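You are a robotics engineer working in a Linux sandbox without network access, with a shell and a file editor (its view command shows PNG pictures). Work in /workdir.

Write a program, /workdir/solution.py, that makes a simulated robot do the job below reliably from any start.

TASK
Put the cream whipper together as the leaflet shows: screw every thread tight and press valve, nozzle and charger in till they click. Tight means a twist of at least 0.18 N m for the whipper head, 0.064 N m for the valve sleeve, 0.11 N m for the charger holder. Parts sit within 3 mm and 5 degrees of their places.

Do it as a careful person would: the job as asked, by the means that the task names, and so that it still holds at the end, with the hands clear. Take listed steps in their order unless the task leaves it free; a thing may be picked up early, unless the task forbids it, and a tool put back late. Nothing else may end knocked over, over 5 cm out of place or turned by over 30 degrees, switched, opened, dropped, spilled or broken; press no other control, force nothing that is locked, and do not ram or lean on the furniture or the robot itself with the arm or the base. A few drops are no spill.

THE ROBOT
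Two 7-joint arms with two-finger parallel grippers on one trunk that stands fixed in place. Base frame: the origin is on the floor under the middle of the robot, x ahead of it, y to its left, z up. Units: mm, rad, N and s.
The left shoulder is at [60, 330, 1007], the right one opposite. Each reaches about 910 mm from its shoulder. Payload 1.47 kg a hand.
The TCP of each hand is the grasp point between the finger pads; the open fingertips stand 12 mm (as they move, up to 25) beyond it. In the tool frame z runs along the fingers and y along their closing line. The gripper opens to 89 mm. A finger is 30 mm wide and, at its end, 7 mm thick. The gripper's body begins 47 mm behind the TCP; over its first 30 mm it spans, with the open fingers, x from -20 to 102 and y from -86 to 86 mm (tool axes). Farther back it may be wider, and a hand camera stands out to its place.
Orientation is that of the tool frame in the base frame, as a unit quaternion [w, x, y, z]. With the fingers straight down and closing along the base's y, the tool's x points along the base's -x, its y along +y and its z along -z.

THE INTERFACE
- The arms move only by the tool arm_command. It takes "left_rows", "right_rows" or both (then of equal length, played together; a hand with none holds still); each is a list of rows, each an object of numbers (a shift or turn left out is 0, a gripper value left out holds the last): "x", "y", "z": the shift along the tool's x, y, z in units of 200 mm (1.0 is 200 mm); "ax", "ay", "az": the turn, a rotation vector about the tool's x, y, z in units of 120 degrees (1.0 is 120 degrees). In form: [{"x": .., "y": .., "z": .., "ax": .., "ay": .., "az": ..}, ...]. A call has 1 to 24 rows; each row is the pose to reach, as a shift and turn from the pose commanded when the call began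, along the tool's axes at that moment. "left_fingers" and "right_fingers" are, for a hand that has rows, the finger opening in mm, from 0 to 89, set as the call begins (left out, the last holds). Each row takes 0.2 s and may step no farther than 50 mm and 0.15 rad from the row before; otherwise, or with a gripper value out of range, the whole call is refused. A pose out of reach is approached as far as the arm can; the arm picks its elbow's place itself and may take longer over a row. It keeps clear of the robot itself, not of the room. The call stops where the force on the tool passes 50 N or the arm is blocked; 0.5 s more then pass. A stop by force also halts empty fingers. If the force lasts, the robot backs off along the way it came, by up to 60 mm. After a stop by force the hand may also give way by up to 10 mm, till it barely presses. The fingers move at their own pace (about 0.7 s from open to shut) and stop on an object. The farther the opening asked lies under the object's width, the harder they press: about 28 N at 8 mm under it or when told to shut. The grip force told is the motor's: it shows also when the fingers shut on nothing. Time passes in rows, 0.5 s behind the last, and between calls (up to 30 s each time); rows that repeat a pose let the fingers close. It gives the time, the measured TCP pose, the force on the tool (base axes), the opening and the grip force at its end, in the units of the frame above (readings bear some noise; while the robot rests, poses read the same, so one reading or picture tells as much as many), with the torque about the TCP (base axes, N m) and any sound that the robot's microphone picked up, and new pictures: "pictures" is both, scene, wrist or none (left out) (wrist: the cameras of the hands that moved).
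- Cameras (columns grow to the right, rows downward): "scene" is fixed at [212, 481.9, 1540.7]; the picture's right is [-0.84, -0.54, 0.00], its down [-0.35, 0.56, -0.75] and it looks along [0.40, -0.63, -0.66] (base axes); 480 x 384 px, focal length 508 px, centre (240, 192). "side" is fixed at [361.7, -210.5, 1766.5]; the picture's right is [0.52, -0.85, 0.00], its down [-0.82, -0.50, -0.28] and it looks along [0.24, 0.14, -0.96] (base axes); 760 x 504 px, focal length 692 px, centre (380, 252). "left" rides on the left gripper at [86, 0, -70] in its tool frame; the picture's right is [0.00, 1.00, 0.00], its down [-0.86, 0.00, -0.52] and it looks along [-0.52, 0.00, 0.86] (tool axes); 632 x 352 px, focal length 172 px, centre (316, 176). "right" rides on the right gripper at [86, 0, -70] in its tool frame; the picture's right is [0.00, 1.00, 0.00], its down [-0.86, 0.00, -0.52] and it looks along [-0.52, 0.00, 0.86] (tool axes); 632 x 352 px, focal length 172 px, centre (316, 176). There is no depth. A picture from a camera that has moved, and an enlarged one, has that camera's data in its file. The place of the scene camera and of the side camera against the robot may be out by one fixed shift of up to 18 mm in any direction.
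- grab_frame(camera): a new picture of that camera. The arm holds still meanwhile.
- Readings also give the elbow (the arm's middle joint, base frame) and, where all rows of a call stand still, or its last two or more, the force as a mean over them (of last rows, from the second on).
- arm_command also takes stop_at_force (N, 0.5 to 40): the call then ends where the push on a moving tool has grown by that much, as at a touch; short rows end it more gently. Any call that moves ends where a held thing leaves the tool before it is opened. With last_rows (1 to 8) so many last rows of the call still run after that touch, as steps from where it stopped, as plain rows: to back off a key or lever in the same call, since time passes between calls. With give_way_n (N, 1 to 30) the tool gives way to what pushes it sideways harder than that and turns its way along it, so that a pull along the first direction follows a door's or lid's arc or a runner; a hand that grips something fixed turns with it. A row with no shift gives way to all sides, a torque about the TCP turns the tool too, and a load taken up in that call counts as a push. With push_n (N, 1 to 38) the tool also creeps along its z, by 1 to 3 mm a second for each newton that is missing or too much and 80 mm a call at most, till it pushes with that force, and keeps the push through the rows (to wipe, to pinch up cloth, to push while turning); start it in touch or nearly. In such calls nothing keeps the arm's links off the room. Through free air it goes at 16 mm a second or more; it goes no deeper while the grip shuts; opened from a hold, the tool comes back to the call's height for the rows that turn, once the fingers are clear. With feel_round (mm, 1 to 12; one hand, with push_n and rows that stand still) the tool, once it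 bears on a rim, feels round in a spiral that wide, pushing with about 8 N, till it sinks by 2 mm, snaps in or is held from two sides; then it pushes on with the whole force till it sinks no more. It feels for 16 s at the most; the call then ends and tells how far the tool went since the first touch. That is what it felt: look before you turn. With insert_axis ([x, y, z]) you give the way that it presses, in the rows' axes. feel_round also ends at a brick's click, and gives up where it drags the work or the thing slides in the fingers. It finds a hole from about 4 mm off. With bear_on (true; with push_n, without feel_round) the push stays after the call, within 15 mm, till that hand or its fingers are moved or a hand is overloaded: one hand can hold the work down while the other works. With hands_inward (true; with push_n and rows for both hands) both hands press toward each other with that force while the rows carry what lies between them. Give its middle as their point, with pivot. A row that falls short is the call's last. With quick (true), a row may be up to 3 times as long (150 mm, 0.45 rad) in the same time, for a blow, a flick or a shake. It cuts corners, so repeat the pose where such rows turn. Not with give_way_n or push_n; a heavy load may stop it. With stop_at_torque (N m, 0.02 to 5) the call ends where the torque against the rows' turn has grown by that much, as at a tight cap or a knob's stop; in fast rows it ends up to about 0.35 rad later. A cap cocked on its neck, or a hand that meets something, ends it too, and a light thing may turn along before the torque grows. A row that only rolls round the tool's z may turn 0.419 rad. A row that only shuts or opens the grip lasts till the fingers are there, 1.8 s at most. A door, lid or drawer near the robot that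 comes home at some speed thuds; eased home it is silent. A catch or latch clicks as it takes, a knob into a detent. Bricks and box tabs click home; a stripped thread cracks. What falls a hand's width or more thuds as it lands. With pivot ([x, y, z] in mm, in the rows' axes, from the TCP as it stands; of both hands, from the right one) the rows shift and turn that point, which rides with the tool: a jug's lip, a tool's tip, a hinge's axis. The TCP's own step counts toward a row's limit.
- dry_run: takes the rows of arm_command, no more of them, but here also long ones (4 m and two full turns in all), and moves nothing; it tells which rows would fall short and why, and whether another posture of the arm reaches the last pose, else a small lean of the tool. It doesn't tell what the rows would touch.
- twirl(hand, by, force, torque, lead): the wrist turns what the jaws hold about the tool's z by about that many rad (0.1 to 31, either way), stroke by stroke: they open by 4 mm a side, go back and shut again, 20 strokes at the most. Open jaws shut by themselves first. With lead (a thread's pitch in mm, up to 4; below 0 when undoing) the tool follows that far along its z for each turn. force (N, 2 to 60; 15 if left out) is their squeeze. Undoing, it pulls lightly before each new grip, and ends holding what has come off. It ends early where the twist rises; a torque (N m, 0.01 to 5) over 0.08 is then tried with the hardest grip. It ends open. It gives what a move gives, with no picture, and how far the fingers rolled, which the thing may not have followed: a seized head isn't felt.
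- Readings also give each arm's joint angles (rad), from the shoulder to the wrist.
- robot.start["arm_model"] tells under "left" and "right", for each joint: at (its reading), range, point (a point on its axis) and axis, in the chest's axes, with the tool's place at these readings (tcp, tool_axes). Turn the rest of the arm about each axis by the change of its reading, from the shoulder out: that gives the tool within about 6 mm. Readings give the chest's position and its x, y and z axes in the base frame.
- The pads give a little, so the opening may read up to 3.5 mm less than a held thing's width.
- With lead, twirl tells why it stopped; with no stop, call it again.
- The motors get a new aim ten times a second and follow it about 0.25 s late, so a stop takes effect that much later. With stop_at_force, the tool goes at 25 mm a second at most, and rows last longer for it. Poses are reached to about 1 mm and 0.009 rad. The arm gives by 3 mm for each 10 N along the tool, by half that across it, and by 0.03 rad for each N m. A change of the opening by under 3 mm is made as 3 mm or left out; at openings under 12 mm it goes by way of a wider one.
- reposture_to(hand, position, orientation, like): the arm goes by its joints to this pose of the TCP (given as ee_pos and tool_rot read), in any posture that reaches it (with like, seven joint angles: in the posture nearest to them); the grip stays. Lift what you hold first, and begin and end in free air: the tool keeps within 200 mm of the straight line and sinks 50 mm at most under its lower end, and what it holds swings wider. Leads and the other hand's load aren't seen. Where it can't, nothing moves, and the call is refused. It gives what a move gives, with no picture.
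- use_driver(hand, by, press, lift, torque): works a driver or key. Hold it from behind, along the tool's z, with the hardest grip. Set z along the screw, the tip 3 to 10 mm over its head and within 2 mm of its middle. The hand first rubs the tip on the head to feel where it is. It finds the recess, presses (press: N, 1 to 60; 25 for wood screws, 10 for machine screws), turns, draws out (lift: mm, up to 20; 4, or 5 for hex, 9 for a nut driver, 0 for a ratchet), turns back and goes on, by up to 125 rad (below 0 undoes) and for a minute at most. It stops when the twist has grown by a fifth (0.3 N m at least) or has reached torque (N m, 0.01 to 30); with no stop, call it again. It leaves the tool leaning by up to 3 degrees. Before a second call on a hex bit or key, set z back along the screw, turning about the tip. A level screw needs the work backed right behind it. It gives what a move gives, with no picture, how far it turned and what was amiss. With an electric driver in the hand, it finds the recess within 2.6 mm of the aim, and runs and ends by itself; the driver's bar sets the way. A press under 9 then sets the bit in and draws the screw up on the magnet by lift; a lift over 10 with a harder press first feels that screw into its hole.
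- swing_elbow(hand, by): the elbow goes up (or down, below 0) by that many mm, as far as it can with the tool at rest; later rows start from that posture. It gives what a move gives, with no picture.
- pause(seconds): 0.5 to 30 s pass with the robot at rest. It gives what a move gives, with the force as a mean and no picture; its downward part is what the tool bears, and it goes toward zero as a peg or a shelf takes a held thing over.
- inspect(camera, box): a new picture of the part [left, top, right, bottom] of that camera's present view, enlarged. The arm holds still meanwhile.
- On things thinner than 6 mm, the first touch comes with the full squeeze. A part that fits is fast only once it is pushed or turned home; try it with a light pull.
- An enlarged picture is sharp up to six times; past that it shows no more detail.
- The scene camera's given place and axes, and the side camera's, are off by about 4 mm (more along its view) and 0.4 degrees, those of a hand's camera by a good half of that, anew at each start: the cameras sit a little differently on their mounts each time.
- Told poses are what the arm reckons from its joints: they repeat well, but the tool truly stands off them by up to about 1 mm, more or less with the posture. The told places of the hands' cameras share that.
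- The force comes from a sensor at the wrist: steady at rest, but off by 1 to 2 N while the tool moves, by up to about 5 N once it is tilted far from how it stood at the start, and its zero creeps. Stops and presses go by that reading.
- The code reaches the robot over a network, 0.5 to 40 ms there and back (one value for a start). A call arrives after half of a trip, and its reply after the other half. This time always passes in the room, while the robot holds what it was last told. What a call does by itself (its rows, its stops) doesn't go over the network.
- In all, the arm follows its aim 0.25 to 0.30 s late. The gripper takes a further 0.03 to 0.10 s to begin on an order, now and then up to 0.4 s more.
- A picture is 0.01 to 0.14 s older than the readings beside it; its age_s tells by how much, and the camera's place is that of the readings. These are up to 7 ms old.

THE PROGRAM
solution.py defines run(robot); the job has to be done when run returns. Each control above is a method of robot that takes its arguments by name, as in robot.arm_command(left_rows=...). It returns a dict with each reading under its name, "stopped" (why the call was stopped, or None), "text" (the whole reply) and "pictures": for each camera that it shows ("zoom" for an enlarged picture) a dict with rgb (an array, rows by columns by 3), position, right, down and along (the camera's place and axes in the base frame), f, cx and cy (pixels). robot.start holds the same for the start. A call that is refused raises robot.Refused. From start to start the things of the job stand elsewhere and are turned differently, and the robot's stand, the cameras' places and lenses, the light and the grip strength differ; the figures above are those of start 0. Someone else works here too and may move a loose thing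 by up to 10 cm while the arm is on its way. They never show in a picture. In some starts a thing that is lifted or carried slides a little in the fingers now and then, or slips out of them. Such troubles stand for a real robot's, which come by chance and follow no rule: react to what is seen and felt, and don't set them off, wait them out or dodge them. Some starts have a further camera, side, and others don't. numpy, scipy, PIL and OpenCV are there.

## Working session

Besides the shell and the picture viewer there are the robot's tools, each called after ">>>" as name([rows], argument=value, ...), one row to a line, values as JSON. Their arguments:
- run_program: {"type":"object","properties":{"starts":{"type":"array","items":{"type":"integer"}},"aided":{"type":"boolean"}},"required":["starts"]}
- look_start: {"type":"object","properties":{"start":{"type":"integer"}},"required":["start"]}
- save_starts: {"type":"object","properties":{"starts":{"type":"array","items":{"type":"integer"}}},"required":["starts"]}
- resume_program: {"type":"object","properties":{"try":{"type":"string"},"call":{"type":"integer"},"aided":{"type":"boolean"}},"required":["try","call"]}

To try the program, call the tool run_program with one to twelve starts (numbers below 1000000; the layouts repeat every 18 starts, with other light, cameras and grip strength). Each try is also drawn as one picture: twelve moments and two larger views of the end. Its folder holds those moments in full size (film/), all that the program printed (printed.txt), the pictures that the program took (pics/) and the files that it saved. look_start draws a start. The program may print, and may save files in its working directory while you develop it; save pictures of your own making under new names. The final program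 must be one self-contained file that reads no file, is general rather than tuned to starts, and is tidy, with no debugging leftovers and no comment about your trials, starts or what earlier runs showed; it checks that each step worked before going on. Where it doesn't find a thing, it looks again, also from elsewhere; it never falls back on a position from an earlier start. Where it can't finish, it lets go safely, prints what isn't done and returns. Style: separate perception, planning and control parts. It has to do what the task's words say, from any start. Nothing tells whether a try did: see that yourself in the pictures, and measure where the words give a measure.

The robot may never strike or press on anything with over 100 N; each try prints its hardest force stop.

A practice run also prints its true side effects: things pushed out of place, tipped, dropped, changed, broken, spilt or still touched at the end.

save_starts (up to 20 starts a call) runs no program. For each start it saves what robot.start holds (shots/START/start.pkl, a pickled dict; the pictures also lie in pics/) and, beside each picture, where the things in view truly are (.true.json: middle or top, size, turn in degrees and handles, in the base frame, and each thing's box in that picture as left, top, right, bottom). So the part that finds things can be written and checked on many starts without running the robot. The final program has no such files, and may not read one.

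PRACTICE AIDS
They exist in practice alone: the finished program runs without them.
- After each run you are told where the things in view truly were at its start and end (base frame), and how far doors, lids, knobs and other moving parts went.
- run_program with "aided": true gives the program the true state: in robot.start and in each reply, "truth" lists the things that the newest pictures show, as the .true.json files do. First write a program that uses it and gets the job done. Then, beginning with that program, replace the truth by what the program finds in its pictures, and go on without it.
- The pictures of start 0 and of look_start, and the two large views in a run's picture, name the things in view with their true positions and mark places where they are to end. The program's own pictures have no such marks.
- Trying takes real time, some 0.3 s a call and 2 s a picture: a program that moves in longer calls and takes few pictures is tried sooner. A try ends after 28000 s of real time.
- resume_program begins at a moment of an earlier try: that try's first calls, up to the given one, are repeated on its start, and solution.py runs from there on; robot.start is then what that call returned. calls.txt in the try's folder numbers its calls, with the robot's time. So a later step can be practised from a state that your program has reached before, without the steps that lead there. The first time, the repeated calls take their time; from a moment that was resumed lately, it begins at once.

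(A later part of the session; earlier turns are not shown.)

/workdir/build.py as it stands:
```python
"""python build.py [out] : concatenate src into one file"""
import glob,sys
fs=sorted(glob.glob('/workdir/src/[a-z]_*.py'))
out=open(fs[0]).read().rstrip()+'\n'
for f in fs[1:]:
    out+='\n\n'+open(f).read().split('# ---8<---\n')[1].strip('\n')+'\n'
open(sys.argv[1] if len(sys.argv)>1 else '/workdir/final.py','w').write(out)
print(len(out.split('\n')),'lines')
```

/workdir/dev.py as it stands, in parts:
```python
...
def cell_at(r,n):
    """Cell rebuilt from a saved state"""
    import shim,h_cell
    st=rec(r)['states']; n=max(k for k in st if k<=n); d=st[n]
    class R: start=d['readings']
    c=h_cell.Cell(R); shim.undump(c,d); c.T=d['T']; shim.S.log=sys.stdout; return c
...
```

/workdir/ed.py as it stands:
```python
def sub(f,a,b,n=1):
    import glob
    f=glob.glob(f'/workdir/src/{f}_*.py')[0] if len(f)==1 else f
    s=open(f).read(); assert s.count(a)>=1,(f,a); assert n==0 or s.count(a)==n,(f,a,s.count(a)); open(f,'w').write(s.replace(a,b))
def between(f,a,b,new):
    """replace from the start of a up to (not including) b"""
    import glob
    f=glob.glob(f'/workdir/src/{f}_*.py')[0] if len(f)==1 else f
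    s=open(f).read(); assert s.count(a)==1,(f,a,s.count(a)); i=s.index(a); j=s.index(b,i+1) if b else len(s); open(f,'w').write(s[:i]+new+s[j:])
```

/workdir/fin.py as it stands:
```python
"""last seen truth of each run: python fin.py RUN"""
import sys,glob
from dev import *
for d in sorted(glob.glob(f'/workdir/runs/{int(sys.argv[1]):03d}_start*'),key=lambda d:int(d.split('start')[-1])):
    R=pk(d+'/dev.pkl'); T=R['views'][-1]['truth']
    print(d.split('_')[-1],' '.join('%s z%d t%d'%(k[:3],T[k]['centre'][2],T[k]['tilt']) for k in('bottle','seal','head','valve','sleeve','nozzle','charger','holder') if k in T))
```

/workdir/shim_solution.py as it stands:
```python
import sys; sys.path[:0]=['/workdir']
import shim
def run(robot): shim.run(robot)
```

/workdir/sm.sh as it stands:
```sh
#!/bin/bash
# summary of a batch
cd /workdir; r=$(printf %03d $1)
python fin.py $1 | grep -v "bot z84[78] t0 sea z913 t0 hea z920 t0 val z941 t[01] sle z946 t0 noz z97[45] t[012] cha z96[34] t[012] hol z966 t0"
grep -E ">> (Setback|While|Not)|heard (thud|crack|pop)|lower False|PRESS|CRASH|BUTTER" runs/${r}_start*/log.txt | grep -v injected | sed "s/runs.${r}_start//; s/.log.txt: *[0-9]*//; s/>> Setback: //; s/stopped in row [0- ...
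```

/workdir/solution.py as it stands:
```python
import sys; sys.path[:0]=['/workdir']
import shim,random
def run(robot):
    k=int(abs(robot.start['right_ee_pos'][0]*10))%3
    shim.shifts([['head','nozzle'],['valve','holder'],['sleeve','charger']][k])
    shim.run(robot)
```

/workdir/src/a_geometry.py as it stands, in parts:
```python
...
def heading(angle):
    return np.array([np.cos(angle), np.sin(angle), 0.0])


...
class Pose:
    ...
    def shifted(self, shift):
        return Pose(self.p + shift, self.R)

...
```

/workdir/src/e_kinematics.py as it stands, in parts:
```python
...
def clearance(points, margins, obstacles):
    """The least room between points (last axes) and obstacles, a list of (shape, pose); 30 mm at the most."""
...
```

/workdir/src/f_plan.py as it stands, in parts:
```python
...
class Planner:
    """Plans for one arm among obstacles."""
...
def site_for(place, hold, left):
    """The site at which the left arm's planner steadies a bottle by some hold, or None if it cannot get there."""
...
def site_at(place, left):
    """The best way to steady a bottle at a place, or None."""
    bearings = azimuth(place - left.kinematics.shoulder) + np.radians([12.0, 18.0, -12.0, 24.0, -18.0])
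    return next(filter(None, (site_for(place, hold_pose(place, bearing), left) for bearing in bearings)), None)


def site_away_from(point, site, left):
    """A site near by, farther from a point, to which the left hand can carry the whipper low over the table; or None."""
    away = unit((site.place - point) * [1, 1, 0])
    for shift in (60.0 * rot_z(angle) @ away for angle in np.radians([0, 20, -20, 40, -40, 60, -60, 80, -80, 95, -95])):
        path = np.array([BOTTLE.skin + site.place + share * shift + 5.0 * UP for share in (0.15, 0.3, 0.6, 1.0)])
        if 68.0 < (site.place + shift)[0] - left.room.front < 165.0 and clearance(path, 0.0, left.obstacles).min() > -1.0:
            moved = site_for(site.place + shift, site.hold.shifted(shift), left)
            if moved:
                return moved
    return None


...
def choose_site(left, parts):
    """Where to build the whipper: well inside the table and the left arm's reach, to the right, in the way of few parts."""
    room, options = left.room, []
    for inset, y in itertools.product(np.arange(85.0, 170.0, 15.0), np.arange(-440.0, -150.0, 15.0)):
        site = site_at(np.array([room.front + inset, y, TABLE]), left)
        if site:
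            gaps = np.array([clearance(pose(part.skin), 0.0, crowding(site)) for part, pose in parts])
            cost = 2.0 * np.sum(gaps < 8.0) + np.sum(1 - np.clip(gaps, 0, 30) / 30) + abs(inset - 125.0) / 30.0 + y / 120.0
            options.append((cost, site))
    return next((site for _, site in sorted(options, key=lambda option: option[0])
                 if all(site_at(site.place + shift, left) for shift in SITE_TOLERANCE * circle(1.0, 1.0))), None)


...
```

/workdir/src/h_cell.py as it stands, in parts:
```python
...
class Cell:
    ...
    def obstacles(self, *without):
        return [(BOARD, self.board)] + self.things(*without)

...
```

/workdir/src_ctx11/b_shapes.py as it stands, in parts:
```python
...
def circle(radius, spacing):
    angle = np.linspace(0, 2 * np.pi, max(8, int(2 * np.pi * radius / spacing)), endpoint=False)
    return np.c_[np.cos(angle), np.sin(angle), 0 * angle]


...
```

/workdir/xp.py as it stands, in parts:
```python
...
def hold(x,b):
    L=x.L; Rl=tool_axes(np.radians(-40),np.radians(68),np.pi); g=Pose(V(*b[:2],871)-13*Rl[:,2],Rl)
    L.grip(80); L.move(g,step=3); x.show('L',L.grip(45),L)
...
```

```bash
cd /workdir; cat > e.py <<'EOF'
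from ed import *
sub('f','''def site_away_from(point, site, left):''','''def is_well_in_reach(place, left):
    """Whether a bottle can be steadied even if it ends up somewhat off a place."""
    return all(site_at(place + shift, left) for shift in SITE_TOLERANCE * circle(1.0, 1.0))


def site_away_from(point, site, left):''')
sub('f','''        if 68.0 < (site.place + shift)[0] - left.room.front < 165.0 and clearance(path, 0.0, left.obstacles).min() > -1.0:
            moved = site_for(site.place + shift, site.hold.shifted(shift), left)
            if moved:
''','''        if 70.0 < (site.place + shift)[0] - left.room.front < 175.0 and clearance(path, 0.0, left.obstacles).min() > -1.0:
            moved = site_for(site.place + shift, site.hold.shifted(shift), left)
            if moved and is_well_in_reach(moved.place, left):
''')
sub('f','''    return next((site for _, site in sorted(options, key=lambda option: option[0])
                 if all(site_at(site.place + shift, left) for shift in SITE_TOLERANCE * circle(1.0, 1.0))), None)
''','''    sites = (site for _, site in sorted(options, key=lambda option: option[0]))
    return next((site for site in sites if is_well_in_reach(site.place, left)), None)
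''')
EOF
python e.py; cat > t0.py <<'EOF'
from dev import *
from j_job import *
for r,n in(('060_start128',10000),('061_start137',242),('061_start139',350),('061_start140',345)):
    c=cell_at(r,n)
    left=Planner(c.left.kinematics,c.room,c.obstacles(*c.fitted))
    p=c.poses[BOTTLE].p; site=site_at(p,left); print(r,p,c.room.front,[q.name for q in c.fitted])
    for a in range(0,360,30):
        s=site_away_from(p+40*heading(np.radians(a)),site,left); print(a,s and (s.place-p)[:2].round(),end='; ')
    print()
EOF
python t0.py
```

```text
060_start128 [ 523.3 -365.2  780. ] 395.5 ['bottle', 'seal', 'head']
0 [-56. -21.]; 30 [-52. -30.]; 60 [-56. -21.]; 90 [-52. -30.]; 120 [-54. -25.]; 150 None; 180 [10. 59.]; 210 [21. 56.]; 240 [10. 59.]; 270 [ 0. 60.]; 300 [-30.  52.]; 330 [-52.  30.]; 
061_start137 [ 579.7 -335.5  780.1] 449.5 ['bottle', 'seal']
0 [-60.   0.]; 30 [-52. -30.]; 60 [-56. -21.]; 90 [-52. -30.]; 120 [-54. -25.]; 150 [39. 46.]; 180 [30. 52.]; 210 [39. 46.]; 240 [30. 52.]; 270 [ 0. 60.]; 300 [-30.  52.]; 330 [-52.  30.]; 
061_start139 [ 628.2 -290.2  780. ] 497.5 ['bottle', 'seal', 'head']
0 [-60.   0.]; 30 [-52. -30.]; 60 [-46. -39.]; 90 [-52. -30.]; 120 [-46. -39.]; 150 [39. 46.]; 180 [10. 59.]; 210 [39. 46.]; 240 [10. 59.]; 270 [ 0. 60.]; 300 [-30.  52.]; 330 [-52.  30.]; 
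061_start140 [ 626.9 -288.3  780. ] 497.5 ['bottle', 'seal', 'head']
0 [-56. -21.]; 30 [-52. -30.]; 60 [-46. -39.]; 90 [-52. -30.]; 120 [-46. -39.]; 150 None; 180 [10. 59.]; 210 [21. 56.]; 240 [10. 59.]; 270 [ 0. 60.]; 300 [-30.  52.]; 330 [-52.  30.]; 
```

```bash
cd /workdir; python build.py solution.py; python unused.py; wc solution.py; cp solution.py solution_v3.py; awk 'length>124' solution.py | head; head -40 solution.py; cp -r src src_ctx13
```

```text
2475 lines
unused def __mul__
unused def __call__
unused var curves eye
long lines []
[]
  2474  14702 123514 solution.py
"""Puts the cream whipper together.

The hand cameras find the parts by fitting their outlines to pictures. The left hand steadies the bottle while the right
hand fits the other parts in the leaflet's order; each is looked at on its seat before the next one is fetched.
Units are mm, rad, N and N m, in the base frame.
"""
import contextlib
import functools
import heapq
import itertools
import re
from collections import namedtuple

import numpy as np
import cv2
from scipy import ndimage
from scipy.spatial.transform import Rotation

UP = np.array([0.0, 0.0, 1.0])


def unit(v):
    v = np.asarray(v, float)
    return v / np.maximum(np.linalg.norm(v, axis=-1, keepdims=True), 1e-12)


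def turn(vector):
    """Rotation matrix of a rotation vector."""
    return cv2.Rodrigues(np.asarray(vector, float))[0]


def turn_vector(matrix):
    return Rotation.from_matrix(matrix).as_rotvec()


def rot_y(angle):
    return turn([0.0, angle, 0.0])


def rot_z(angle):
```

>>> run_program(starts=[300,301,302,303,304,305,306,307,308,309,310,311], aided=false)

```text
start 300: the program ran to its end; ended at 1096 s after 641 calls; force stops 0; side effects: none; picture: runs/062_start300/film.png
truly, at the start (base frame, mm): whipper bottle middle [686.0, -60.0, 847.0], turned -110.0 degrees; red seal middle [570.0, 338.0, 785.0], turned 171.0 degrees; whipper head middle [552.0, 10.0, 800.0], turned 53.0 degrees; blue valve middle [650.0, 47.0, 787.0], turned 90.0 degrees; valve sleeve middle [518.0, 96.0, 791.0], turned 92.0 degrees; star nozzle middle [520.0, 231.0, 788.0], turned -133.0 degrees; cream charger middle [731.0, 291.0, 796.0], turned -35.0 degrees; charger holder middle [519.0, 191.0, 793.0], turned 43.0 degrees
truly, at the end (base frame, mm): whipper bottle middle [626.0, -291.0, 847.0], turned -115.0 degrees; red seal middle [627.0, -292.0, 913.0], turned 80.0 degrees; whipper head middle [635.0, -292.0, 920.0], turned -100.0 degrees; blue valve middle [629.0, -275.0, 941.0], turned -88.0 degrees; valve sleeve middle [629.0, -275.0, 946.0], turned -116.0 degrees; star nozzle middle [629.0, -275.0, 974.0], turned 7.0 degrees; cream charger middle [624.0, -305.0, 963.0], turned -90.0 degrees; charger holder middle [624.0, -305.0, 966.0], turned -86.0 degrees
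truly, parts that move: kitchen scale tare button slides from 0 (shut) to 2 (open) mm: -0 at the start, -0 to -0 on the way, -0 at the end; blender speed dial turns from 0 (shut) to 135 (open) degrees: 0 at the start, 0 to 0 on the way, 0 at the end; pulse button slides from 0 (shut) to 3 (open) mm: -0 at the start, -0 to -0 on the way, -0 at the end
The seal is fitted.
The head is fitted.
The valve is fitted.
The sleeve is fitted.
The nozzle is fitted.
The charger is fitted.
The holder is fitted.
The nozzle is fitted.
The whipper is together.

start 301: the program ran to its end; ended at 1066 s after 629 calls; force stops 0; side effects: none; picture: runs/062_start301/film.png
truly, at the start (base frame, mm): whipper bottle middle [691.0, -221.0, 847.0], turned -87.0 degrees; red seal middle [601.0, -124.0, 785.0], turned -90.0 degrees; whipper head middle [644.0, 199.0, 800.0], turned 82.0 degrees; blue valve middle [529.0, 111.0, 787.0], turned 166.0 degrees; valve sleeve middle [539.0, -105.0, 791.0], turned 170.0 degrees; star nozzle middle [707.0, 151.0, 788.0], turned 148.0 degrees; cream charger middle [760.0, -56.0, 789.0], turned -89.0 degrees; charger holder middle [601.0, -270.0, 793.0], turned 60.0 degrees
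truly, at the end (base frame, mm): whipper bottle middle [631.0, -291.0, 847.0], turned -92.0 degrees; red seal middle [631.0, -291.0, 913.0], turned -72.0 degrees; whipper head middle [640.0, -289.0, 920.0], turned -76.0 degrees; blue valve middle [627.0, -276.0, 941.0], turned -80.0 degrees; valve sleeve middle [627.0, -276.0, 946.0], turned -78.0 degrees; star nozzle middle [627.0, -276.0, 974.0], turned -63.0 degrees; cream charger middle [634.0, -306.0, 964.0], turned -78.0 degrees; charger holder middle [634.0, -305.0, 966.0], turned -100.0 degrees
truly, parts that move: kitchen scale tare button slides from 0 (shut) to 2 (open) mm: -0 at the start, -0 to -0 on the way, -0 at the end; blender speed dial turns from 0 (shut) to 135 (open) degrees: 0 at the start, 0 to 0 on the way, 0 at the end
The seal is fitted.
The head is fitted.
The valve is fitted.
The sleeve is fitted.
The nozzle is fitted.
The charger is fitted.
The holder is fitted.
The nozzle is fitted.
The whipper is together.

start 302: the program ran to its end; ended at 1045 s after 611 calls; force stops 0; side effects: none; picture: runs/062_start302/film.png
truly, at the start (base frame, mm): whipper bottle middle [661.0, -144.0, 847.0], turned -82.0 degrees; red seal middle [741.0, -31.0, 785.0], turned -120.0 degrees; whipper head middle [647.0, 96.0, 810.0], turned -36.0 degrees; blue valve middle [519.0, -7.0, 787.0], turned 119.0 degrees; valve sleeve middle [610.0, -76.0, 791.0], turned 98.0 degrees; star nozzle middle [726.0, 137.0, 799.0], turned 128.0 degrees; cream charger middle [607.0, 298.0, 789.0], turned 111.0 degrees; charger holder middle [524.0, 36.0, 793.0], turned 47.0 degrees; whipper parts board middle [645.0, 125.0, 794.0], turned -90.0 degrees
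truly, at the end (base frame, mm): whipper bottle middle [627.0, -292.0, 847.0], turned -120.0 degrees; red seal middle [628.0, -291.0, 913.0], turned -132.0 degrees; whipper head middle [636.0, -293.0, 920.0], turned -94.0 degrees; blue valve middle [629.0, -276.0, 941.0], turned -116.0 degrees; valve sleeve middle [629.0, -276.0, 946.0], turned -92.0 degrees; star nozzle middle [629.0, -277.0, 974.0], turned -115.0 degrees; cream charger middle [626.0, -307.0, 964.0], turned -28.0 degrees; charger holder middle [626.0, -307.0, 966.0], turned -130.0 degrees
truly, parts that move: kitchen scale tare button slides from 0 (shut) to 2 (open) mm: -0 at the start, -0 to -0 on the way, -0 at the end; blender speed dial turns from 0 (shut) to 135 (open) degrees: 0 at the start, 0 to 0 on the way, 0 at the end
The seal is fitted.
The head is fitted.
The valve is fitted.
The sleeve is fitted.
The nozzle is fitted.
The charger is fitted.
The holder is fitted.
The nozzle is fitted.
The whipper is together.

start 303: the program ran to its end; ended at 1073 s after 638 calls; force stops 0; side effects: none; picture: runs/062_start303/film.png
truly, at the start (base frame, mm): whipper bottle middle [658.0, -165.0, 847.0], turned -74.0 degrees; red seal middle [557.0, -202.0, 785.0], turned 78.0 degrees; whipper head middle [514.0, -58.0, 800.0], turned 81.0 degrees; blue valve middle [676.0, -86.0, 787.0], turned 116.0 degrees; valve sleeve middle [721.0, -65.0, 791.0], turned 73.0 degrees; star nozzle middle [480.0, 21.0, 788.0], turned -178.0 degrees; cream charger middle [477.0, 102.0, 789.0], turned 48.0 degrees; charger holder middle [467.0, 197.0, 793.0], turned -86.0 degrees; whipper parts board middle [595.0, 75.0, 794.0], turned -90.0 degrees
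truly, at the end (base frame, mm): whipper bottle middle [579.0, -337.0, 847.0], turned -74.0 degrees; red seal middle [579.0, -336.0, 913.0], turned 53.0 degrees; whipper head middle [588.0, -336.0, 920.0], turned -84.0 degrees; blue valve middle [578.0, -321.0, 941.0], turned -162.0 degrees; valve sleeve middle [578.0, -321.0, 946.0], turned -40.0 degrees; star nozzle middle [578.0, -321.0, 974.0], turned -107.0 degrees; cream charger middle [581.0, -351.0, 964.0], turned 7.0 degrees; charger holder middle [581.0, -351.0, 966.0], turned -162.0 degrees
truly, parts that move: kitchen scale tare button slides from 0 (shut) to 2 (open) mm: -0 at the start, -0 to -0 on the way, -0 at the end; blender speed dial turns from 0 (shut) to 135 (open) degrees: 0 at the start, 0 to 0 on the way, 0 at the end; pulse button slides from 0 (shut) to 3 (open) mm: -0 at the start, -0 to -0 on the way, -0 at the end
The seal is fitted.
Setback: the hand fell short of its goal.
The head is fitted.
The valve is fitted.
The sleeve is fitted.
The nozzle is fitted.
The charger is fitted.
Setback: the hand fell short of its goal.
The holder is fitted.
The nozzle is fitted.
The whipper is together.

start 304: the program ran to its end; ended at 1243 s after 736 calls; force stops 0; side effects: none; picture: runs/062_start304/film.png
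truly, at the start (base frame, mm): whipper bottle middle [710.0, -231.0, 847.0], turned -81.0 degrees; red seal middle [552.0, 184.0, 785.0], turned -18.0 degrees; whipper head middle [597.0, -152.0, 800.0], turned -4.0 degrees; blue valve middle [582.0, 10.0, 797.0], turned 81.0 degrees; valve sleeve middle [652.0, -39.0, 801.0], turned -2.0 degrees; star nozzle middle [509.0, 20.0, 788.0], turned -177.0 degrees; cream charger middle [614.0, 168.0, 789.0], turned 79.0 degrees; charger holder middle [513.0, -26.0, 793.0], turned 155.0 degrees
truly, at the end (base frame, mm): whipper bottle middle [630.0, -292.0, 847.0], turned -82.0 degrees; red seal middle [630.0, -291.0, 913.0], turned -95.0 degrees; whipper head middle [638.0, -293.0, 920.0], turned -99.0 degrees; blue valve middle [632.0, -276.0, 941.0], turned -112.0 degrees; valve sleeve middle [632.0, -276.0, 946.0], turned 164.0 degrees; star nozzle middle [632.0, -276.0, 974.0], turned -74.0 degrees; cream charger middle [627.0, -306.0, 963.0], turned -103.0 degrees; charger holder middle [627.0, -306.0, 966.0], turned -88.0 degrees
truly, parts that move: kitchen scale tare button slides from 0 (shut) to 2 (open) mm: -0 at the start, -0 to -0 on the way, -0 at the end; blender speed dial turns from 0 (shut) to 135 (open) degrees: 0 at the start, 0 to 0 on the way, 0 at the end; pulse button slides from 0 (shut) to 3 (open) mm: -0 at the start, -0 to -0 on the way, -0 at the end
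Setback: stopped in row 8 (right hand): the held thing left the tool.
Setback: stopped in row 3 (right hand): the held thing left the tool.
The seal is fitted.
Setback: stopped in row 3 (right hand): the held thing left the tool.
The head is fitted.
The valve is fitted.
Setback: stopped in row 6 (right hand): the held thing left the tool.
The sleeve is fitted.
The nozzle is fitted.
Setback: stopped in row 9 (right hand): the held thing left the tool.
The charger is fitted.
The holder is fitted.
The nozzle is fitted.
The whipper is together.

start 305: the program ran to its end; ended at 1349 s after 814 calls; force stops 0; side effects: none; picture: runs/062_start305/film.png
truly, at the start (base frame, mm): whipper bottle middle [647.0, -125.0, 847.0], turned -110.0 degrees; red seal middle [504.0, -60.0, 785.0], turned 133.0 degrees; whipper head middle [657.0, 260.0, 800.0], turned 29.0 degrees; blue valve middle [497.0, 254.0, 787.0], turned 69.0 degrees; valve sleeve middle [717.0, 5.0, 791.0], turned -164.0 degrees; star nozzle middle [571.0, -46.0, 788.0], turned 53.0 degrees; cream charger middle [558.0, -120.0, 789.0], turned -145.0 degrees; charger holder middle [502.0, 71.0, 799.0], turned 147.0 degrees; whipper parts board middle [608.0, 107.0, 794.0], turned -86.0 degrees
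truly, at the end (base frame, mm): whipper bottle middle [579.0, -337.0, 847.0], turned -51.0 degrees; red seal middle [579.0, -337.0, 913.0], turned -157.0 degrees; whipper head middle [587.0, -338.0, 920.0], turned -96.0 degrees; blue valve middle [580.0, -321.0, 941.0], turned -106.0 degrees; valve sleeve middle [580.0, -321.0, 946.0], turned -51.0 degrees; star nozzle middle [580.0, -321.0, 974.0], turned -33.0 degrees; cream charger middle [577.0, -352.0, 964.0], turned -99.0 degrees; charger holder middle [577.0, -351.0, 966.0], turned -83.0 degrees
truly, parts that move: kitchen scale tare button slides from 0 (shut) to 2 (open) mm: -0 at the start, -0 to -0 on the way, -0 at the end; blender speed dial turns from 0 (shut) to 135 (open) degrees: 0 at the start, 0 to 0 on the way, 0 at the end
The seal is fitted.
The head is fitted.
Setback: the fingers met something on their way to the valve.
Setback: the fingers met something on their way to the valve.
Setback: the fingers met something on their way to the valve.
The valve is fitted.
Setback: the fingers met something on their way to the sleeve.
Setback: the fingers met something on their way to the sleeve.
Setback: the fingers met something on their way to the sleeve.
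Setback: the fingers met something on their way to the sleeve.
Setback: the fingers met something on their way to the sleeve.
Setback: the fingers met something on their way to the sleeve.
Setback: the fingers met something on their way to the sleeve.
Setback: the fingers met something on their way to the sleeve.
The sleeve is fitted.
The nozzle is fitted.
The charger is fitted.
The holder is fitted.
The nozzle is fitted.
The whipper is together.

start 306: the program ran to its end; ended at 1135 s after 648 calls; force stops 0; side effects: none; picture: runs/062_start306/film.png
truly, at the start (base frame, mm): whipper bottle middle [659.0, -172.0, 847.0], turned -69.0 degrees; red seal middle [489.0, -59.0, 785.0], turned 77.0 degrees; whipper head middle [666.0, -51.0, 802.0], turned -10.0 degrees; blue valve middle [707.0, 148.0, 787.0], turned 72.0 degrees; valve sleeve middle [546.0, -48.0, 791.0], turned -157.0 degrees; star nozzle middle [686.0, 213.0, 788.0], turned 165.0 degrees; cream charger middle [561.0, 47.0, 799.0], turned 178.0 degrees; charger holder middle [647.0, 53.0, 804.0], turned -111.0 degrees; whipper parts board middle [595.0, 75.0, 794.0], turned -90.0 degrees
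truly, at the end (base frame, mm): whipper bottle middle [579.0, -336.0, 847.0], turned -74.0 degrees; red seal middle [580.0, -335.0, 913.0], turned 79.0 degrees; whipper head middle [587.0, -340.0, 920.0], turned -120.0 degrees; blue valve middle [587.0, -322.0, 941.0], turned -130.0 degrees; valve sleeve middle [587.0, -322.0, 946.0], turned -127.0 degrees; star nozzle middle [587.0, -322.0, 974.0], turned -132.0 degrees; cream charger middle [572.0, -348.0, 964.0], turned 2.0 degrees; charger holder middle [572.0, -348.0, 966.0], turned -104.0 degrees
truly, parts that move: kitchen scale tare button slides from 0 (shut) to 2 (open) mm: -0 at the start, -0 to -0 on the way, -0 at the end; blender speed dial turns from 0 (shut) to 135 (open) degrees: 0 at the start, 0 to 0 on the way, 0 at the end; pulse button slides from 0 (shut) to 3 (open) mm: -0 at the start, -0 to -0 on the way, -0 at the end
The seal is fitted.
The head is fitted.
Setback: stopped in row 13 (right hand): the held thing left the tool.
The valve is fitted.
The sleeve is fitted.
The nozzle is fitted.
Setback: stopped in row 7 (right hand): the held thing left the tool.
The charger is fitted.
The holder is fitted.
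The nozzle is fitted.
The whipper is together.

start 307: the program ran to its end; ended at 1155 s after 664 calls; force stops 0; side effects: none; picture: runs/062_start307/film.png
truly, at the start (base frame, mm): whipper bottle middle [708.0, -292.0, 847.0], turned -96.0 degrees; red seal middle [531.0, -135.0, 785.0], turned -108.0 degrees; whipper head middle [686.0, -177.0, 800.0], turned 105.0 degrees; blue valve middle [600.0, -190.0, 787.0], turned 87.0 degrees; valve sleeve middle [693.0, 129.0, 791.0], turned 126.0 degrees; star nozzle middle [609.0, 109.0, 788.0], turned 143.0 degrees; cream charger middle [542.0, 27.0, 789.0], turned 171.0 degrees; charger holder middle [726.0, 74.0, 803.0], turned 98.0 degrees; whipper parts board middle [648.0, -33.0, 794.0], turned -91.0 degrees
truly, at the end (base frame, mm): whipper bottle middle [628.0, -291.0, 847.0], turned -93.0 degrees; red seal middle [628.0, -291.0, 913.0], turned 179.0 degrees; whipper head middle [636.0, -291.0, 920.0], turned -95.0 degrees; blue valve middle [629.0, -275.0, 941.0], turned -82.0 degrees; valve sleeve middle [629.0, -275.0, 946.0], turned -95.0 degrees; star nozzle middle [629.0, -275.0, 974.0], turned -119.0 degrees; cream charger middle [626.0, -305.0, 963.0], turned -129.0 degrees; charger holder middle [626.0, -305.0, 966.0], turned -76.0 degrees
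truly, parts that move: kitchen scale tare button slides from 0 (shut) to 2 (open) mm: -0 at the start, -0 to -0 on the way, -0 at the end; blender speed dial turns from 0 (shut) to 135 (open) degrees: 0 at the start, 0 to 0 on the way, 0 at the end
The seal is fitted.
The head is fitted.
The valve is fitted.
The sleeve is fitted.
The nozzle is fitted.
The charger is fitted.
The holder is fitted.
The nozzle is fitted.
The whipper is together.

start 308: the program ran to its end; ended at 947 s after 561 calls; force stops 0; side effects: none; picture: runs/062_start308/film.png
truly, at the start (base frame, mm): whipper bottle middle [611.0, -212.0, 847.0], turned -86.0 degrees; red seal middle [491.0, -156.0, 785.0], turned 5.0 degrees; whipper head middle [612.0, -6.0, 810.0], turned 124.0 degrees; blue valve middle [466.0, 182.0, 787.0], turned 81.0 degrees; valve sleeve middle [671.0, -85.0, 791.0], turned 152.0 degrees; star nozzle middle [465.0, 89.0, 798.0], turned -19.0 degrees; cream charger middle [553.0, 183.0, 789.0], turned -9.0 degrees; charger holder middle [660.0, 106.0, 793.0], turned -13.0 degrees; whipper parts board middle [545.0, 25.0, 794.0], turned -90.0 degrees
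truly, at the end (base frame, mm): whipper bottle middle [530.0, -366.0, 847.0], turned -82.0 degrees; red seal middle [531.0, -365.0, 913.0], turned 33.0 degrees; whipper head middle [539.0, -366.0, 920.0], turned -96.0 degrees; blue valve middle [532.0, -350.0, 941.0], turned -106.0 degrees; valve sleeve middle [532.0, -350.0, 946.0], turned -95.0 degrees; star nozzle middle [532.0, -350.0, 974.0], turned -117.0 degrees; cream charger middle [529.0, -380.0, 964.0], turned -150.0 degrees; charger holder middle [529.0, -380.0, 966.0], turned -18.0 degrees; freezer door middle [618.0, 608.0, 1265.0], turned to 0.0 degrees (shut 0.0, open 112.0)
truly, parts that move: freezer door turns from 0 (shut) to 112 (open) degrees: 0 at the start, 0 to 0 on the way, 0 at the end; kitchen scale tare button slides from 0 (shut) to 2 (open) mm: -0 at the start, -0 to -0 on the way, -0 at the end; blender speed dial turns from 0 (shut) to 135 (open) degrees: 0 at the start, 0 to 0 on the way, 0 at the end; pulse button slides from 0 (shut) to 3 (open) mm: -0 at the start, -0 to -0 on the way, -0 at the end
The seal is fitted.
The head is fitted.
The valve is fitted.
The sleeve is fitted.
The nozzle is fitted.
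The charger is fitted.
The holder is fitted.
The nozzle is fitted.
The whipper is together.

start 309: the program ran to its end; ended at 980 s after 582 calls; force stops 0; side effects: none; picture: runs/062_start309/film.png
truly, at the start (base frame, mm): whipper bottle middle [711.0, -235.0, 847.0], turned -111.0 degrees; red seal middle [662.0, -58.0, 795.0], turned 132.0 degrees; whipper head middle [664.0, -138.0, 800.0], turned 89.0 degrees; blue valve middle [511.0, 136.0, 787.0], turned 127.0 degrees; valve sleeve middle [618.0, 160.0, 791.0], turned -20.0 degrees; star nozzle middle [531.0, 66.0, 788.0], turned -8.0 degrees; cream charger middle [671.0, 179.0, 789.0], turned -131.0 degrees; charger holder middle [556.0, -113.0, 794.0], turned -127.0 degrees; whipper parts board middle [645.0, 27.0, 794.0], turned -89.0 degrees
truly, at the end (base frame, mm): whipper bottle middle [628.0, -291.0, 847.0], turned -115.0 degrees; red seal middle [628.0, -292.0, 913.0], turned 150.0 degrees; whipper head middle [636.0, -291.0, 920.0], turned -87.0 degrees; blue valve middle [627.0, -275.0, 941.0], turned -80.0 degrees; valve sleeve middle [627.0, -275.0, 946.0], turned -165.0 degrees; star nozzle middle [627.0, -276.0, 974.0], turned 72.0 degrees; cream charger middle [628.0, -306.0, 964.0], turned -74.0 degrees; charger holder middle [628.0, -306.0, 966.0], turned -136.0 degrees
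truly, parts that move: kitchen scale tare button slides from 0 (shut) to 2 (open) mm: -0 at the start, -0 to -0 on the way, -0 at the end; blender speed dial turns from 0 (shut) to 135 (open) degrees: 0 at the start, 0 to 0 on the way, 0 at the end; pulse button slides from 0 (shut) to 3 (open) mm: -0 at the start, -0 to -0 on the way, -0 at the end
The seal is fitted.
The head is fitted.
The valve is fitted.
The sleeve is fitted.
The nozzle is fitted.
The charger is fitted.
The holder is fitted.
The nozzle is fitted.
The whipper is together.

start 310: the program ran to its end; ended at 945 s after 565 calls; force stops 0; side effects: none; picture: runs/062_start310/film.png
truly, at the start (base frame, mm): whipper bottle middle [620.0, -285.0, 847.0], turned -76.0 degrees; red seal middle [636.0, -163.0, 785.0], turned 90.0 degrees; whipper head middle [479.0, -123.0, 807.0], turned -8.0 degrees; blue valve middle [704.0, -163.0, 787.0], turned 74.0 degrees; valve sleeve middle [580.0, 22.0, 801.0], turned -10.0 degrees; star nozzle middle [510.0, 118.0, 788.0], turned 118.0 degrees; cream charger middle [541.0, -10.0, 799.0], turned 0.0 degrees; charger holder middle [487.0, -225.0, 794.0], turned -142.0 degrees; whipper parts board middle [572.0, -16.0, 794.0], turned -91.0 degrees
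truly, at the end (base frame, mm): whipper bottle middle [531.0, -365.0, 847.0], turned -78.0 degrees; red seal middle [531.0, -365.0, 913.0], turned 113.0 degrees; whipper head middle [540.0, -367.0, 920.0], turned -100.0 degrees; blue valve middle [534.0, -350.0, 941.0], turned -92.0 degrees; valve sleeve middle [534.0, -350.0, 946.0], turned -97.0 degrees; star nozzle middle [534.0, -350.0, 974.0], turned 11.0 degrees; cream charger middle [528.0, -380.0, 964.0], turned -114.0 degrees; charger holder middle [528.0, -380.0, 966.0], turned -35.0 degrees; freezer door middle [668.0, 558.0, 1265.0], turned to 0.0 degrees (shut 0.0, open 112.0)
truly, parts that move: freezer door turns from 0 (shut) to 112 (open) degrees: 0 at the start, 0 to 0 on the way, 0 at the end; kitchen scale tare button slides from 0 (shut) to 2 (open) mm: -0 at the start, -0 to -0 on the way, -0 at the end; blender speed dial turns from 0 (shut) to 135 (open) degrees: 0 at the start, 0 to 0 on the way, 0 at the end
The seal is fitted.
Setback: the head cannot be fitted as it is held.
The head is fitted.
The valve is fitted.
The sleeve is fitted.
The nozzle is fitted.
The charger is fitted.
The holder is fitted.
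The nozzle is fitted.
The whipper is together.

start 311: the program ran to its end; ended at 1205 s after 709 calls; force stops 0; side effects: none; picture: runs/062_start311/film.png
truly, at the start (base frame, mm): whipper bottle middle [597.0, -176.0, 847.0], turned -92.0 degrees; red seal middle [518.0, -201.0, 785.0], turned -20.0 degrees; whipper head middle [630.0, 11.0, 810.0], turned -134.0 degrees; blue valve middle [631.0, 234.0, 787.0], turned 110.0 degrees; valve sleeve middle [523.0, -108.0, 791.0], turned -73.0 degrees; star nozzle middle [444.0, 79.0, 788.0], turned -178.0 degrees; cream charger middle [674.0, -72.0, 789.0], turned 147.0 degrees; charger holder middle [570.0, 236.0, 794.0], turned 71.0 degrees; whipper parts board middle [545.0, 75.0, 794.0], turned -90.0 degrees; kitchen scale tare button middle [704.0, 115.0, 799.0], slid to -0.0 (shut 0.0, open 2.0)
truly, at the end (base frame, mm): whipper bottle middle [525.0, -364.0, 847.0], turned -100.0 degrees; red seal middle [525.0, -364.0, 913.0], turned -44.0 degrees; whipper head middle [534.0, -366.0, 920.0], turned -105.0 degrees; blue valve middle [530.0, -349.0, 941.0], turned 153.0 degrees; valve sleeve middle [530.0, -349.0, 946.0], turned -103.0 degrees; star nozzle middle [529.0, -349.0, 974.0], turned -129.0 degrees; cream charger middle [521.0, -378.0, 964.0], turned -117.0 degrees; charger holder middle [522.0, -378.0, 966.0], turned 33.0 degrees
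truly, parts that move: kitchen scale tare button slides from 0 (shut) to 2 (open) mm: -0 at the start, -0 to -0 on the way, -0 at the end; blender speed dial turns from 0 (shut) to 135 (open) degrees: 0 at the start, 0 to 0 on the way, 0 at the end; pulse button slides from 0 (shut) to 3 (open) mm: -0 at the start, -0 to -0 on the way, -0 at the end
Setback: stopped in row 8 (left hand): the held thing left the tool.
The seal is fitted.
The head is fitted.
Setback: stopped in row 17 (right hand): the held thing left the tool.
The valve is fitted.
Setback: stopped in row 10 (right hand): the held thing left the tool.
The sleeve is fitted.
The nozzle is fitted.
The charger is fitted.
The holder is fitted.
The nozzle is fitted.
The whipper is together.
```

```bash
cd /workdir; ls runs/062_start305; head -5 runs/062_start305/calls.txt | cut -c1-400; grep -n "as much as was asked" runs/062_start305/calls.txt | cut -c1-260 | head -40
```

```text
calls.txt
film
film.png
pics
printed.txt
solution.py
1 3.6 s reposture_to
2 7.7 s reposture_to
3 7.8 s inspect
4 7.8 s inspect
5 7.9 s inspect
```

View /workdir/runs/062_start305/film.png

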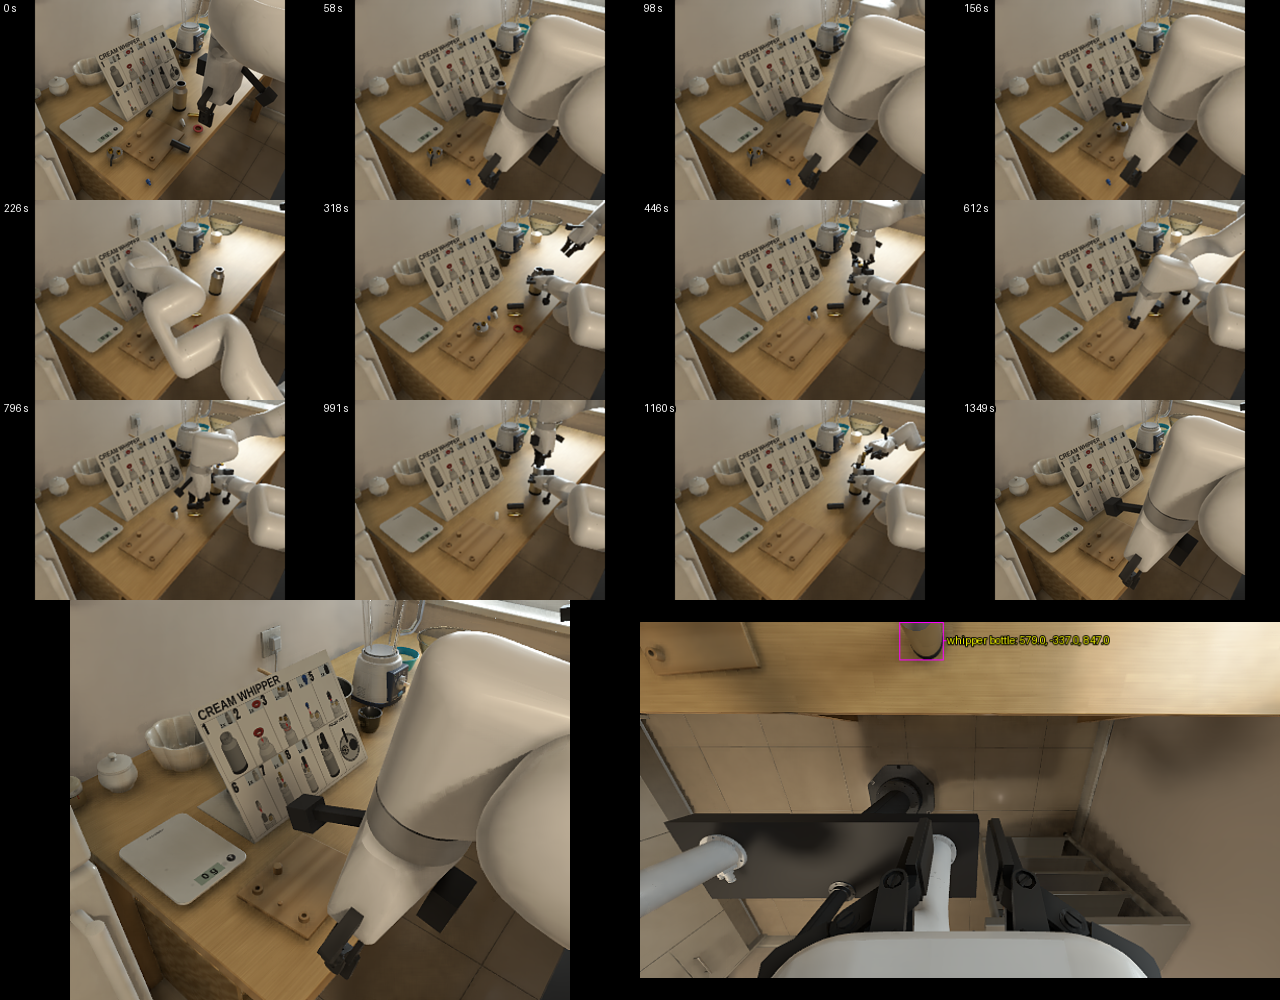

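```bash
cd /workdir; cp shim_solution.py solution.py
```

```text
(no output)
```

>>> run_program(starts=[305,303], aided=true)

```text
start 305: the program ran to its end; ended at 1237 s after 727 calls; force stops 0; side effects: none; picture: runs/063_start305/film.png
truly, at the start (base frame, mm): whipper bottle middle [647.0, -125.0, 847.0], turned -110.0 degrees; red seal middle [504.0, -60.0, 785.0], turned 133.0 degrees; whipper head middle [657.0, 260.0, 800.0], turned 29.0 degrees; blue valve middle [497.0, 254.0, 787.0], turned 69.0 degrees; valve sleeve middle [717.0, 5.0, 791.0], turned -164.0 degrees; star nozzle middle [571.0, -46.0, 788.0], turned 53.0 degrees; cream charger middle [558.0, -120.0, 789.0], turned -145.0 degrees; charger holder middle [502.0, 71.0, 799.0], turned 147.0 degrees; whipper parts board middle [608.0, 107.0, 794.0], turned -86.0 degrees
truly, at the end (base frame, mm): whipper bottle middle [577.0, -336.0, 847.0], turned -119.0 degrees; red seal middle [577.0, -336.0, 913.0], turned 165.0 degrees; whipper head middle [586.0, -337.0, 920.0], turned -94.0 degrees; blue valve middle [578.0, -320.0, 941.0], turned -106.0 degrees; valve sleeve middle [578.0, -320.0, 946.0], turned -53.0 degrees; star nozzle middle [578.0, -320.0, 974.0], turned -70.0 degrees; cream charger middle [576.0, -351.0, 964.0], turned -96.0 degrees; charger holder middle [576.0, -350.0, 966.0], turned -75.0 degrees
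truly, parts that move: kitchen scale tare button slides from 0 (shut) to 2 (open) mm: -0 at the start, -0 to -0 on the way, -0 at the end; blender speed dial turns from 0 (shut) to 135 (open) degrees: 0 at the start, 0 to 0 on the way, 0 at the end

start 303: the program ran to its end; ended at 966 s after 605 calls; force stops 0; side effects: none; picture: runs/063_start303/film.png
truly, at the start (base frame, mm): whipper bottle middle [658.0, -165.0, 847.0], turned -74.0 degrees; red seal middle [557.0, -202.0, 785.0], turned 78.0 degrees; whipper head middle [514.0, -58.0, 800.0], turned 81.0 degrees; blue valve middle [676.0, -86.0, 787.0], turned 116.0 degrees; valve sleeve middle [721.0, -65.0, 791.0], turned 73.0 degrees; star nozzle middle [480.0, 21.0, 788.0], turned -178.0 degrees; cream charger middle [477.0, 102.0, 789.0], turned 48.0 degrees; charger holder middle [467.0, 197.0, 793.0], turned -86.0 degrees; whipper parts board middle [595.0, 75.0, 794.0], turned -90.0 degrees
truly, at the end (base frame, mm): whipper bottle middle [579.0, -337.0, 847.0], turned -74.0 degrees; red seal middle [580.0, -336.0, 913.0], turned 55.0 degrees; whipper head middle [588.0, -338.0, 920.0], turned -95.0 degrees; blue valve middle [581.0, -321.0, 941.0], turned -84.0 degrees; valve sleeve middle [581.0, -321.0, 946.0], turned -45.0 degrees; star nozzle middle [580.0, -321.0, 974.0], turned -116.0 degrees; cream charger middle [578.0, -352.0, 964.0], turned -39.0 degrees; charger holder middle [578.0, -351.0, 966.0], turned -85.0 degrees
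truly, parts that move: kitchen scale tare button slides from 0 (shut) to 2 (open) mm: -0 at the start, -0 to -0 on the way, -0 at the end; blender speed dial turns from 0 (shut) to 135 (open) degrees: 0 at the start, 0 to 0 on the way, 0 at the end; pulse button slides from 0 (shut) to 3 (open) mm: -0 at the start, -0 to -0 on the way, -0 at the end
```

```bash
cd /workdir; cp solution_v3.py solution.py; ./sm.sh 63; grep -n "pick" runs/063_start305/trace.txt | grep -v "travel\|take_route" | cut -c1-190 | grep -B1 -A1 "as much" | head -40
```

```text
305: #213 the fingers did not close on the seal. #226 the fingers met something on their way to the seal. #252 PRESS seal #520 lower False off [-0.8 1.4 5. ] #527 lower False off [0. 0.9 4.9] #534 lower False off [-2.3 -0.1 4.4] #535 the nozzle did not go onto its seat. #558 the nozzle cannot be fitted as it is held.
148:225 347.4 r arm_c go<pick<fit_next p[533.9 -38.2 844.5] b29 l0 dq0.02 F[-0.1  0.   0.2] Tz0.030 w55.3/0.0   
149:226 350.6 r arm_c touch<pick<fit_next p[534.2 -38.2 813.5] b30 l0 dq0.01 F[0.  0.  0.6] Tz0.020 w55.3/0.0  the force on the tool changed by as much as was asked  
154:232 359.4 r arm_c grip<spread<pick p[433.7   8.2 891.1] b32 l0 dq0.54 F[-0.1  0.   0.3] Tz0.030 w50.0/0.2   
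```

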